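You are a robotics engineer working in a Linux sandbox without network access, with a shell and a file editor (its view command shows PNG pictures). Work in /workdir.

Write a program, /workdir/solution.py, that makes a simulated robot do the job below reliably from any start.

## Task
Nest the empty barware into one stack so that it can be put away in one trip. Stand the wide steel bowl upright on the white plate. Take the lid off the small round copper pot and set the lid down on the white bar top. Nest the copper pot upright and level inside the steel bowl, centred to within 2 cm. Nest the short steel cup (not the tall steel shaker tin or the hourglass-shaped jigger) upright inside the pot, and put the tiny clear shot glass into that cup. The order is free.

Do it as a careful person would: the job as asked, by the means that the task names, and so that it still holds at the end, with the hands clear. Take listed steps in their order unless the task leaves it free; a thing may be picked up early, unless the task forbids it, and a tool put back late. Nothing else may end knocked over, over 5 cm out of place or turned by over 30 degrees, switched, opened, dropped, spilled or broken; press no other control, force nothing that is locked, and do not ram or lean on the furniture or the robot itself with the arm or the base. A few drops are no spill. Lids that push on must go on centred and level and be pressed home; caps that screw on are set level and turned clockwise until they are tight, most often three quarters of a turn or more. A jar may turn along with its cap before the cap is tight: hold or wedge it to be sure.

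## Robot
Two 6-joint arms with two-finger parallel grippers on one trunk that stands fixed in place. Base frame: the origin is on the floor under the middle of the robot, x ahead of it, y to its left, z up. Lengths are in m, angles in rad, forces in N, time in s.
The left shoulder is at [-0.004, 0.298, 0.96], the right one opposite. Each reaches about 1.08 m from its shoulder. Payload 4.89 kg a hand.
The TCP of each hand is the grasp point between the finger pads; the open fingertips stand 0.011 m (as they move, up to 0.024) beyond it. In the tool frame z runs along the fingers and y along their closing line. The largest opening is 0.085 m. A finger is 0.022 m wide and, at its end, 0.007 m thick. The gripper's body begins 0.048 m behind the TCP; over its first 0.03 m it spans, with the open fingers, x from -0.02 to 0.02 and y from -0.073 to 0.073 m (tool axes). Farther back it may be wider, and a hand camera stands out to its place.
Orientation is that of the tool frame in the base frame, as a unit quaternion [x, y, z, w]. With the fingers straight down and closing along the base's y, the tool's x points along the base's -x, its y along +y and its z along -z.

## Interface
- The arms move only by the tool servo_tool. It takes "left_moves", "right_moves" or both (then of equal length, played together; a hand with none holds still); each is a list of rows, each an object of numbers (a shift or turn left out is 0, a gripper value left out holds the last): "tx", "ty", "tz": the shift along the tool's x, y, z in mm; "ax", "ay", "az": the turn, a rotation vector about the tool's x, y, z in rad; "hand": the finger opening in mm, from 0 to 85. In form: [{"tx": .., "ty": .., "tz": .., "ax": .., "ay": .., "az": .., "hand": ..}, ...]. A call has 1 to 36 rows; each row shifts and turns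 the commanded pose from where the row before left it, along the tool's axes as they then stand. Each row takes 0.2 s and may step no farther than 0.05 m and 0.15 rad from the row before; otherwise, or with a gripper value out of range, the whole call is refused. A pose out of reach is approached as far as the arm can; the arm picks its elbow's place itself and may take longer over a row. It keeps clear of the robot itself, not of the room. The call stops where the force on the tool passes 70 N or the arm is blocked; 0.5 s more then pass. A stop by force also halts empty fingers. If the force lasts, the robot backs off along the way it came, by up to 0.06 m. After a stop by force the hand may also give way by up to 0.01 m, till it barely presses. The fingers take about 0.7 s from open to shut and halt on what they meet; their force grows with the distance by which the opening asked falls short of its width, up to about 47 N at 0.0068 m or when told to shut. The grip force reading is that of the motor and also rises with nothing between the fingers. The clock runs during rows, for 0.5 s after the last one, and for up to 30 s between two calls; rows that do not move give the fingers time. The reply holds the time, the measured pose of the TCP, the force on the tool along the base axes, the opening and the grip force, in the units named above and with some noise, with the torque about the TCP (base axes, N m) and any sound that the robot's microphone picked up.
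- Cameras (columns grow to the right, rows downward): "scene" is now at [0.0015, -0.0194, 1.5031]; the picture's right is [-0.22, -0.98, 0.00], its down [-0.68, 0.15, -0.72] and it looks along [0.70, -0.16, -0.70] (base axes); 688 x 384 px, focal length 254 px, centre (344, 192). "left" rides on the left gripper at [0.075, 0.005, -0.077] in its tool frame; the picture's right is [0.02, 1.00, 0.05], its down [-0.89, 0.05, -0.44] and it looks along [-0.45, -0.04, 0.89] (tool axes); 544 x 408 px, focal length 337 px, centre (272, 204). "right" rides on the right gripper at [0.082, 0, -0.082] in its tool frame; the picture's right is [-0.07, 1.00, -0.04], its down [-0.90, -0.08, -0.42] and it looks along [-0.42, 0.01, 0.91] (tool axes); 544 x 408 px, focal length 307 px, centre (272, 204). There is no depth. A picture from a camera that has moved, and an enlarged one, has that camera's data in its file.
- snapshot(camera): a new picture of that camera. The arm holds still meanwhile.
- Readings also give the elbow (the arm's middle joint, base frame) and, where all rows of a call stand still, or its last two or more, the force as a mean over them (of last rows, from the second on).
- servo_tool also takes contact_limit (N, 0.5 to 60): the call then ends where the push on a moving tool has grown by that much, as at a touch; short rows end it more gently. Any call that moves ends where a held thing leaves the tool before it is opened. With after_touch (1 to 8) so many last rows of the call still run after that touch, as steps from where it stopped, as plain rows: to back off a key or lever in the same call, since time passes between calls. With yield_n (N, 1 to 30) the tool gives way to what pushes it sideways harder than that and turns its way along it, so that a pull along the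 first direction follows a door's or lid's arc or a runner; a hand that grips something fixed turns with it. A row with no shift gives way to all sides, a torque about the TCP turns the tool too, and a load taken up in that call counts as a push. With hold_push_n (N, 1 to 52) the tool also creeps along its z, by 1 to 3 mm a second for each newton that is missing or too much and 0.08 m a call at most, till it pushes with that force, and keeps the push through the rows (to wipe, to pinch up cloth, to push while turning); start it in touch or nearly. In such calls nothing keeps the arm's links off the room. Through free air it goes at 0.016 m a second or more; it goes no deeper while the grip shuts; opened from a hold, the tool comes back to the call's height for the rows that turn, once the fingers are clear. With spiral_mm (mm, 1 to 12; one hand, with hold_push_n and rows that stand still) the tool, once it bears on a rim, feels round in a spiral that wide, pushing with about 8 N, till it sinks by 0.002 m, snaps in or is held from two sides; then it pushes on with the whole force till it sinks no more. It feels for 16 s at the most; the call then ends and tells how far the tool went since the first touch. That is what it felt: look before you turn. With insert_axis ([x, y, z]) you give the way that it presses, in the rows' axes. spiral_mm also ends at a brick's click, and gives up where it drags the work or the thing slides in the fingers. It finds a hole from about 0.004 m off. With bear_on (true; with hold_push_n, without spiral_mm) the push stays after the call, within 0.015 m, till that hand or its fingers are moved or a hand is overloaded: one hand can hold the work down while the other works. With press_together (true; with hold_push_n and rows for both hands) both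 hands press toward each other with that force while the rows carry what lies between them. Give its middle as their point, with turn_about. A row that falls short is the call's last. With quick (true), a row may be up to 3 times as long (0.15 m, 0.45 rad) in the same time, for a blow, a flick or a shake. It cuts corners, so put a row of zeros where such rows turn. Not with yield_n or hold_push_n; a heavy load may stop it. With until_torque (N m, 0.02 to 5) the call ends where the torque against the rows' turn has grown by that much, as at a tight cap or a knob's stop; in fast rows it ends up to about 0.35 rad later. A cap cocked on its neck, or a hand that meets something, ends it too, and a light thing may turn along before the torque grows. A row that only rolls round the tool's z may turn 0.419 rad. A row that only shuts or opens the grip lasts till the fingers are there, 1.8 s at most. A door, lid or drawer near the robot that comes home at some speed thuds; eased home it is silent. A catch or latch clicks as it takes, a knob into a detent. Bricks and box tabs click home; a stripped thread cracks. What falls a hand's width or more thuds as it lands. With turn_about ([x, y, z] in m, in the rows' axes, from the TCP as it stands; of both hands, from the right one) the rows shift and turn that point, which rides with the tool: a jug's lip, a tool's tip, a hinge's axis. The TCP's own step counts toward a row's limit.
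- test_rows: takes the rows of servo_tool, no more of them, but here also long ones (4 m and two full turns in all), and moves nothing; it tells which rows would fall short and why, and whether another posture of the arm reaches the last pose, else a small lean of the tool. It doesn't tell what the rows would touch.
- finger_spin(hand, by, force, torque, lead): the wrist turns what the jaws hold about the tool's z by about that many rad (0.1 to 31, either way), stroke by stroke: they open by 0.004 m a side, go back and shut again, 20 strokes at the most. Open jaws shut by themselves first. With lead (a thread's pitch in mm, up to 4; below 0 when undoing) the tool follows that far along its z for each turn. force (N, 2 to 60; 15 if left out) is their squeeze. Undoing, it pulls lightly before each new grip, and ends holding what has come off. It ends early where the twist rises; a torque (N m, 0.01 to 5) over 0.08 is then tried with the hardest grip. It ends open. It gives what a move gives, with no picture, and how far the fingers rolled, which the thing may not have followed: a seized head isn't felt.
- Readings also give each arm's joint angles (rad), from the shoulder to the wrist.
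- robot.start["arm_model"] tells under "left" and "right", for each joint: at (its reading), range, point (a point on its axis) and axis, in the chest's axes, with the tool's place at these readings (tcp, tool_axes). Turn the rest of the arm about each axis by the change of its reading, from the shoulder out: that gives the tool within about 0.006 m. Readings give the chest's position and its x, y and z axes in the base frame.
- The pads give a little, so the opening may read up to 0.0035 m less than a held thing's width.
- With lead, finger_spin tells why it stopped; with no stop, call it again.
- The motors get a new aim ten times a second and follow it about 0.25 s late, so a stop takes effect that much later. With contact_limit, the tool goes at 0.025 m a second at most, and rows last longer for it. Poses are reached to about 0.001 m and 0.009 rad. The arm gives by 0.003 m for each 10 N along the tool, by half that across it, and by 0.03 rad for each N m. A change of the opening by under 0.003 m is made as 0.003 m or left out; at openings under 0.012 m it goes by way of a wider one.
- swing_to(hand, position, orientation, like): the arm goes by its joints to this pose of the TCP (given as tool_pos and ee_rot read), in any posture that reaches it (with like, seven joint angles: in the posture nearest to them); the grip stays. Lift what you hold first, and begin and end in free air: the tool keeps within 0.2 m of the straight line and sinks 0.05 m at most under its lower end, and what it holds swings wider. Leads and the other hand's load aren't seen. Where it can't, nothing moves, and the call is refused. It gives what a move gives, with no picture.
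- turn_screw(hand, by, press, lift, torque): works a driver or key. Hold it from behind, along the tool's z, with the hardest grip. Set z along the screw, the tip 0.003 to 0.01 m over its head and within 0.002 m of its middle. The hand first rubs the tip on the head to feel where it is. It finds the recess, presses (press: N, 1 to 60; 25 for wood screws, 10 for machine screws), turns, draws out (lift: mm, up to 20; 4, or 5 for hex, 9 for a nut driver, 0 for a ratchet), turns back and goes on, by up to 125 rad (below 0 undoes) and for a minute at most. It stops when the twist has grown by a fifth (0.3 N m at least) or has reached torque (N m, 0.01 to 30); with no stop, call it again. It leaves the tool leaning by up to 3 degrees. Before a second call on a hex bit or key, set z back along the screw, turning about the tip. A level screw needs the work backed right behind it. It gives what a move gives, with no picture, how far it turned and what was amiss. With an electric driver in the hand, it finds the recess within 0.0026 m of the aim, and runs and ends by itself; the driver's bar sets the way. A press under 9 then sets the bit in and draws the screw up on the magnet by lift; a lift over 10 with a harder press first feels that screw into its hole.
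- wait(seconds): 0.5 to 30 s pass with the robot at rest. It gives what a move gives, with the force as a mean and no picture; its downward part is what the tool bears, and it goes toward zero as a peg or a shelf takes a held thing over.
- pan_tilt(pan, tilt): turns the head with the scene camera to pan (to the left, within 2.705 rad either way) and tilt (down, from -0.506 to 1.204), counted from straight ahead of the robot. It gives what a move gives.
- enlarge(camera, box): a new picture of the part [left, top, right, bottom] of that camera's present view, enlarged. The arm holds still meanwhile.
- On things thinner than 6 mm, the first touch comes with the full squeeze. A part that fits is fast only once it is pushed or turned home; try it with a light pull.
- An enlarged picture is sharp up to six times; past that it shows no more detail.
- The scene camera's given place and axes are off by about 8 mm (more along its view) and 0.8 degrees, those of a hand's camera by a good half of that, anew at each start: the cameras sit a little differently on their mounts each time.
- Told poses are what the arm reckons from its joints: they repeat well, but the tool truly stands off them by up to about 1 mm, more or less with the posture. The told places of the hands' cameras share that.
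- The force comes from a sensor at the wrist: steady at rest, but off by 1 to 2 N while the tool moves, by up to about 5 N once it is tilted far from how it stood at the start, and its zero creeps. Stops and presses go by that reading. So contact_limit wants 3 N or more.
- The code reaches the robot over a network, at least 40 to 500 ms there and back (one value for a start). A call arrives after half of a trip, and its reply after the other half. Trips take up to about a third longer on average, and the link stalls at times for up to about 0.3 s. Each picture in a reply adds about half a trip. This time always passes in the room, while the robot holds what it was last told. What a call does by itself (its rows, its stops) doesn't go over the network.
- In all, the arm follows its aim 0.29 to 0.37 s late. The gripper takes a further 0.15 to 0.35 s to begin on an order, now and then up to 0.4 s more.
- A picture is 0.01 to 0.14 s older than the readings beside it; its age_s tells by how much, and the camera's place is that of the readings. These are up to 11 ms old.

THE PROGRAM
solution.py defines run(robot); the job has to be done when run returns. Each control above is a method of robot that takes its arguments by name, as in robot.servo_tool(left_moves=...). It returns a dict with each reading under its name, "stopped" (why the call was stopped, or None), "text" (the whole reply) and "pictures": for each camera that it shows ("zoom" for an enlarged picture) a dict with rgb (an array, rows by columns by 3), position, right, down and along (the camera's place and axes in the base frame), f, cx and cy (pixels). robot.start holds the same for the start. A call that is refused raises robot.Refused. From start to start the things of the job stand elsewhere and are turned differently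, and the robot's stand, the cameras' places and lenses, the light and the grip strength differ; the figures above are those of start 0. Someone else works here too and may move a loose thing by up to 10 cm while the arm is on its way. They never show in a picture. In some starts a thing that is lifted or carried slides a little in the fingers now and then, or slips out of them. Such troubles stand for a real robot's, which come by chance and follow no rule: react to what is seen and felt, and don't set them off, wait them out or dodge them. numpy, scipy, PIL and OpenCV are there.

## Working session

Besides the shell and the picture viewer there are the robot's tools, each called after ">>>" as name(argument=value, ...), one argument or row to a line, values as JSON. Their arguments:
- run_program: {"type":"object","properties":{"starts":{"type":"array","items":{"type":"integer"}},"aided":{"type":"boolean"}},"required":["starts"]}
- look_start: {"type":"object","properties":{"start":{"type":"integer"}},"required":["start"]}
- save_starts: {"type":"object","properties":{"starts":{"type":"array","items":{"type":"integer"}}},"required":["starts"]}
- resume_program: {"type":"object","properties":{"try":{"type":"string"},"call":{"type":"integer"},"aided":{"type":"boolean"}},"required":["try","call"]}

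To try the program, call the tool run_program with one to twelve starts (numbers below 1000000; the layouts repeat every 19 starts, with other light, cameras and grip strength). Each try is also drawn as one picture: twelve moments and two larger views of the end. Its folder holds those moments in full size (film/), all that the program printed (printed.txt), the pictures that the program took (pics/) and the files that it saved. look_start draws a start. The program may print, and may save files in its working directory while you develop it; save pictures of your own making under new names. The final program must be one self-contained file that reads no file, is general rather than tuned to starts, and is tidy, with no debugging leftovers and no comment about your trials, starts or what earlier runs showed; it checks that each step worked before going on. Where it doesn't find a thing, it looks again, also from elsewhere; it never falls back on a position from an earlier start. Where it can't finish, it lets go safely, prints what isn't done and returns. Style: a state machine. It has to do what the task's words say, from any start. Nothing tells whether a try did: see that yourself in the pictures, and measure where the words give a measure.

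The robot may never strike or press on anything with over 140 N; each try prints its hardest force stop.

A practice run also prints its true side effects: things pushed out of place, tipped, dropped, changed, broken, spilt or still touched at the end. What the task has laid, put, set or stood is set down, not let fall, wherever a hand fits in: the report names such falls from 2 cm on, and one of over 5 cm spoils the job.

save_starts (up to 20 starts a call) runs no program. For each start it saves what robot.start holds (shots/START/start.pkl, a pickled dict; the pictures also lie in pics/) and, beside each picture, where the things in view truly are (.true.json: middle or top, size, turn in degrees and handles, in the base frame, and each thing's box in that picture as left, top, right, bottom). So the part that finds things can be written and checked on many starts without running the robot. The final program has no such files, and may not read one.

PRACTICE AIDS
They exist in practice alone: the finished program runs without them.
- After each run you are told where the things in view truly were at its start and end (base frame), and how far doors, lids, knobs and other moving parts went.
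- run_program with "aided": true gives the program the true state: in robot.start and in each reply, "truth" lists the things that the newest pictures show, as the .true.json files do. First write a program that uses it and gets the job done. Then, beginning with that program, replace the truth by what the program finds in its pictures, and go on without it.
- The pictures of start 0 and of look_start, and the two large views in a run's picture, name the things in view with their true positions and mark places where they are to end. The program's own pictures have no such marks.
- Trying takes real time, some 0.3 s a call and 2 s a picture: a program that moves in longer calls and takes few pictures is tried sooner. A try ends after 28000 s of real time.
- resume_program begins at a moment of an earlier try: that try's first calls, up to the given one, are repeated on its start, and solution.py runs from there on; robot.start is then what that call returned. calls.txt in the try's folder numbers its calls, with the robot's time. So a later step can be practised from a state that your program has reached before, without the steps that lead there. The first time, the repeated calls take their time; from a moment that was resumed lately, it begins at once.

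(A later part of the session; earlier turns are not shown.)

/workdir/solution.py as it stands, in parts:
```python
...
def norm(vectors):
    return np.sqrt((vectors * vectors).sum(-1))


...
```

View /tmp/chk.png

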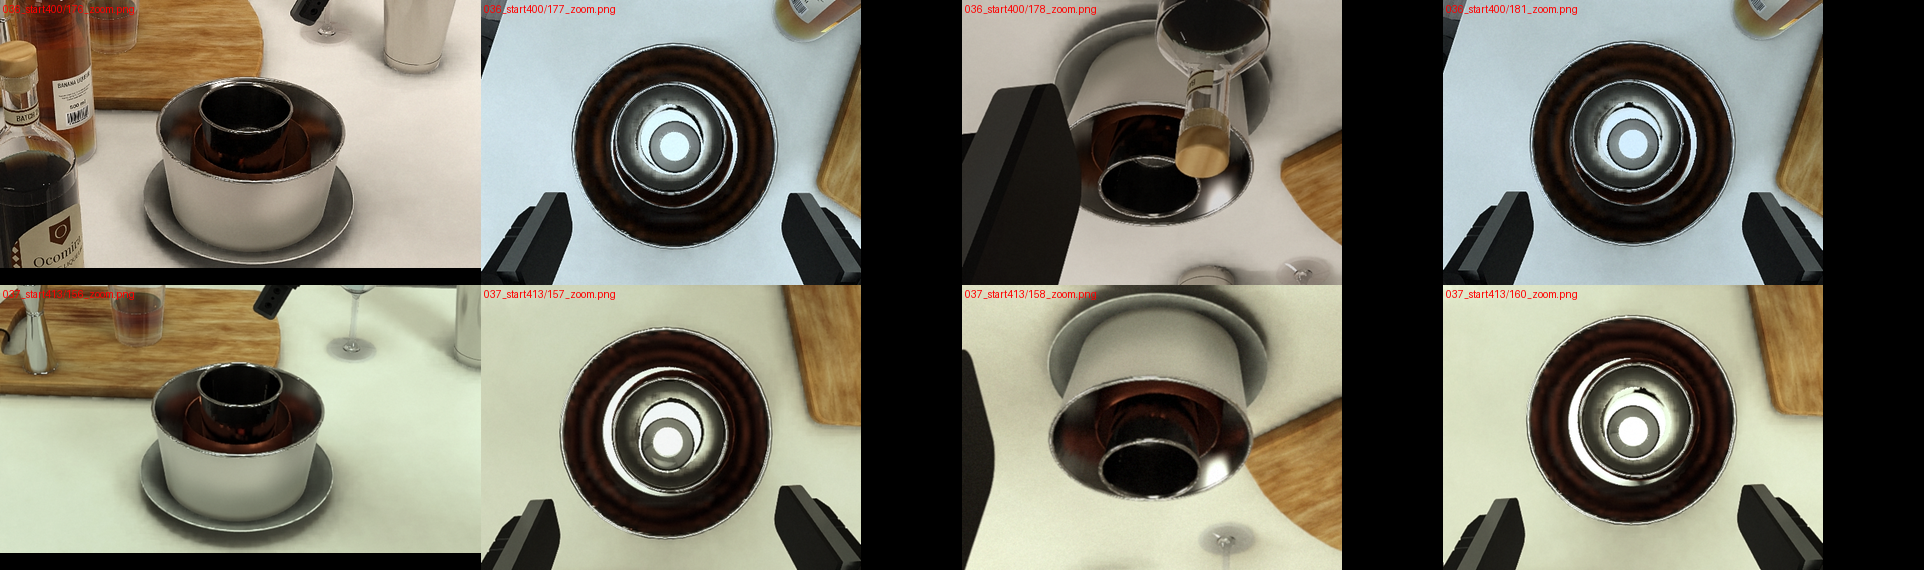

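View /workdir/runs/037_start418/film.png

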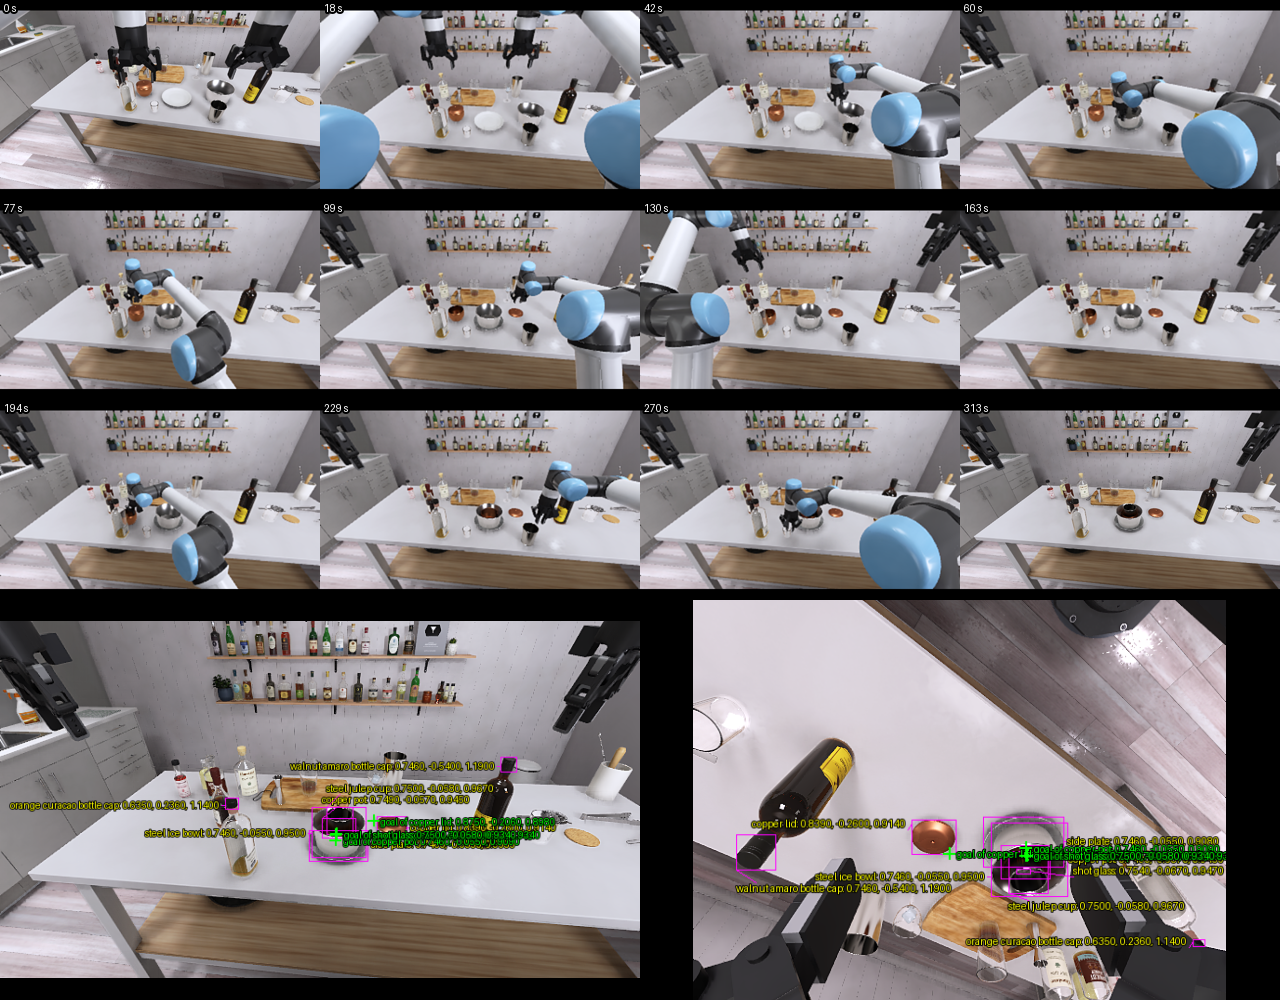

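```bash
cd /workdir; grep -H "" runs/03[67]_start4*/printed.txt | grep -v "is nested"; grep -l "is nested" runs/03[67]_start4*/printed.txt | wc -l
python3 - <<'E'
import numpy as np
b=[(.745,.069),(.85,-.033),(.808,.019),(.79,-.026),(.77,-.05),(.699,.097),(.746,-.055),(.801,-.06),(.615,.041),(.78,.1),(.821,-.033),(.738,-.022)]
p=[(.746,.068),(.856,-.034),(.809,.019),(.79,-.024),(.772,-.047),(.699,.097),(.749,-.057),(.802,-.062),(.618,.042),(.782,.101),(.826,-.031),(.738,-.021)]
print(np.round(1000*np.linalg.norm(np.array(b)-np.array(p),axis=1),1))
E
grep -nE "open\(|imwrite|\.save\(|pickle|truth|debug|DEBUG|TODO|start [0-9]|trial" solution.py; grep -nE "^(import|from) " solution.py; python3 -m py_compile solution.py && echo ok; rm -rf __pycache__; sed -n 1,25p solution.py
```

```text
runs/036_start407/printed.txt:The shot glass slipped from the fingers.
runs/037_start415/printed.txt:The copper lid slipped from the fingers.
runs/037_start416/printed.txt:The copper pot slipped from the fingers.
runs/037_start418/printed.txt:The copper pot slipped from the fingers.
runs/037_start418/printed.txt:The copper pot slipped from the fingers.
runs/037_start421/printed.txt:The steel bowl slipped from the fingers.
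24
[1.4 6.1 1.  2.  3.6 0.  3.6 2.2 3.2 2.2 5.4 1. ]
8:from collections import Counter
9:from dataclasses import dataclass, field, replace
10:from enum import Enum, auto
11:from itertools import product
13:import cv2
14:import numpy as np
15:from scipy import ndimage, sparse
16:from scipy.optimize import least_squares
17:from scipy.sparse.csgraph import dijkstra
18:from scipy.spatial.transform import Rotation, Slerp
ok
"""Nest the barware: bowl on the plate, lid off the pot, pot in the bowl, cup in the pot, glass in the cup.

Every piece is round, so it is found by fitting its rim to the edges in several pictures. The same
fit corrects the cameras' mounts and gives the height of the bar top; all else that stands there goes
into a height map. Pieces are pinched by their wall (the lid by its knob), carried low and set down by
touch. The state machine is the class Job at the end of the file.
"""
from collections import Counter
from dataclasses import dataclass, field, replace
from enum import Enum, auto
from itertools import product

import cv2
import numpy as np
from scipy import ndimage, sparse
from scipy.optimize import least_squares
from scipy.sparse.csgraph import dijkstra
from scipy.spatial.transform import Rotation, Slerp

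UP = np.array([0.0, 0.0, 1.0])
FINGERS_DOWN = np.diag([-1.0, 1.0, -1.0])
WIDEST = 0.085  # opening of the fingers
LET_GO = 0.032  # opening that frees a pinched wall however it has twisted
MOST_ROWS = 36  # in one call of servo_tool
SPINS = np.arange(24) * np.pi / 12
```

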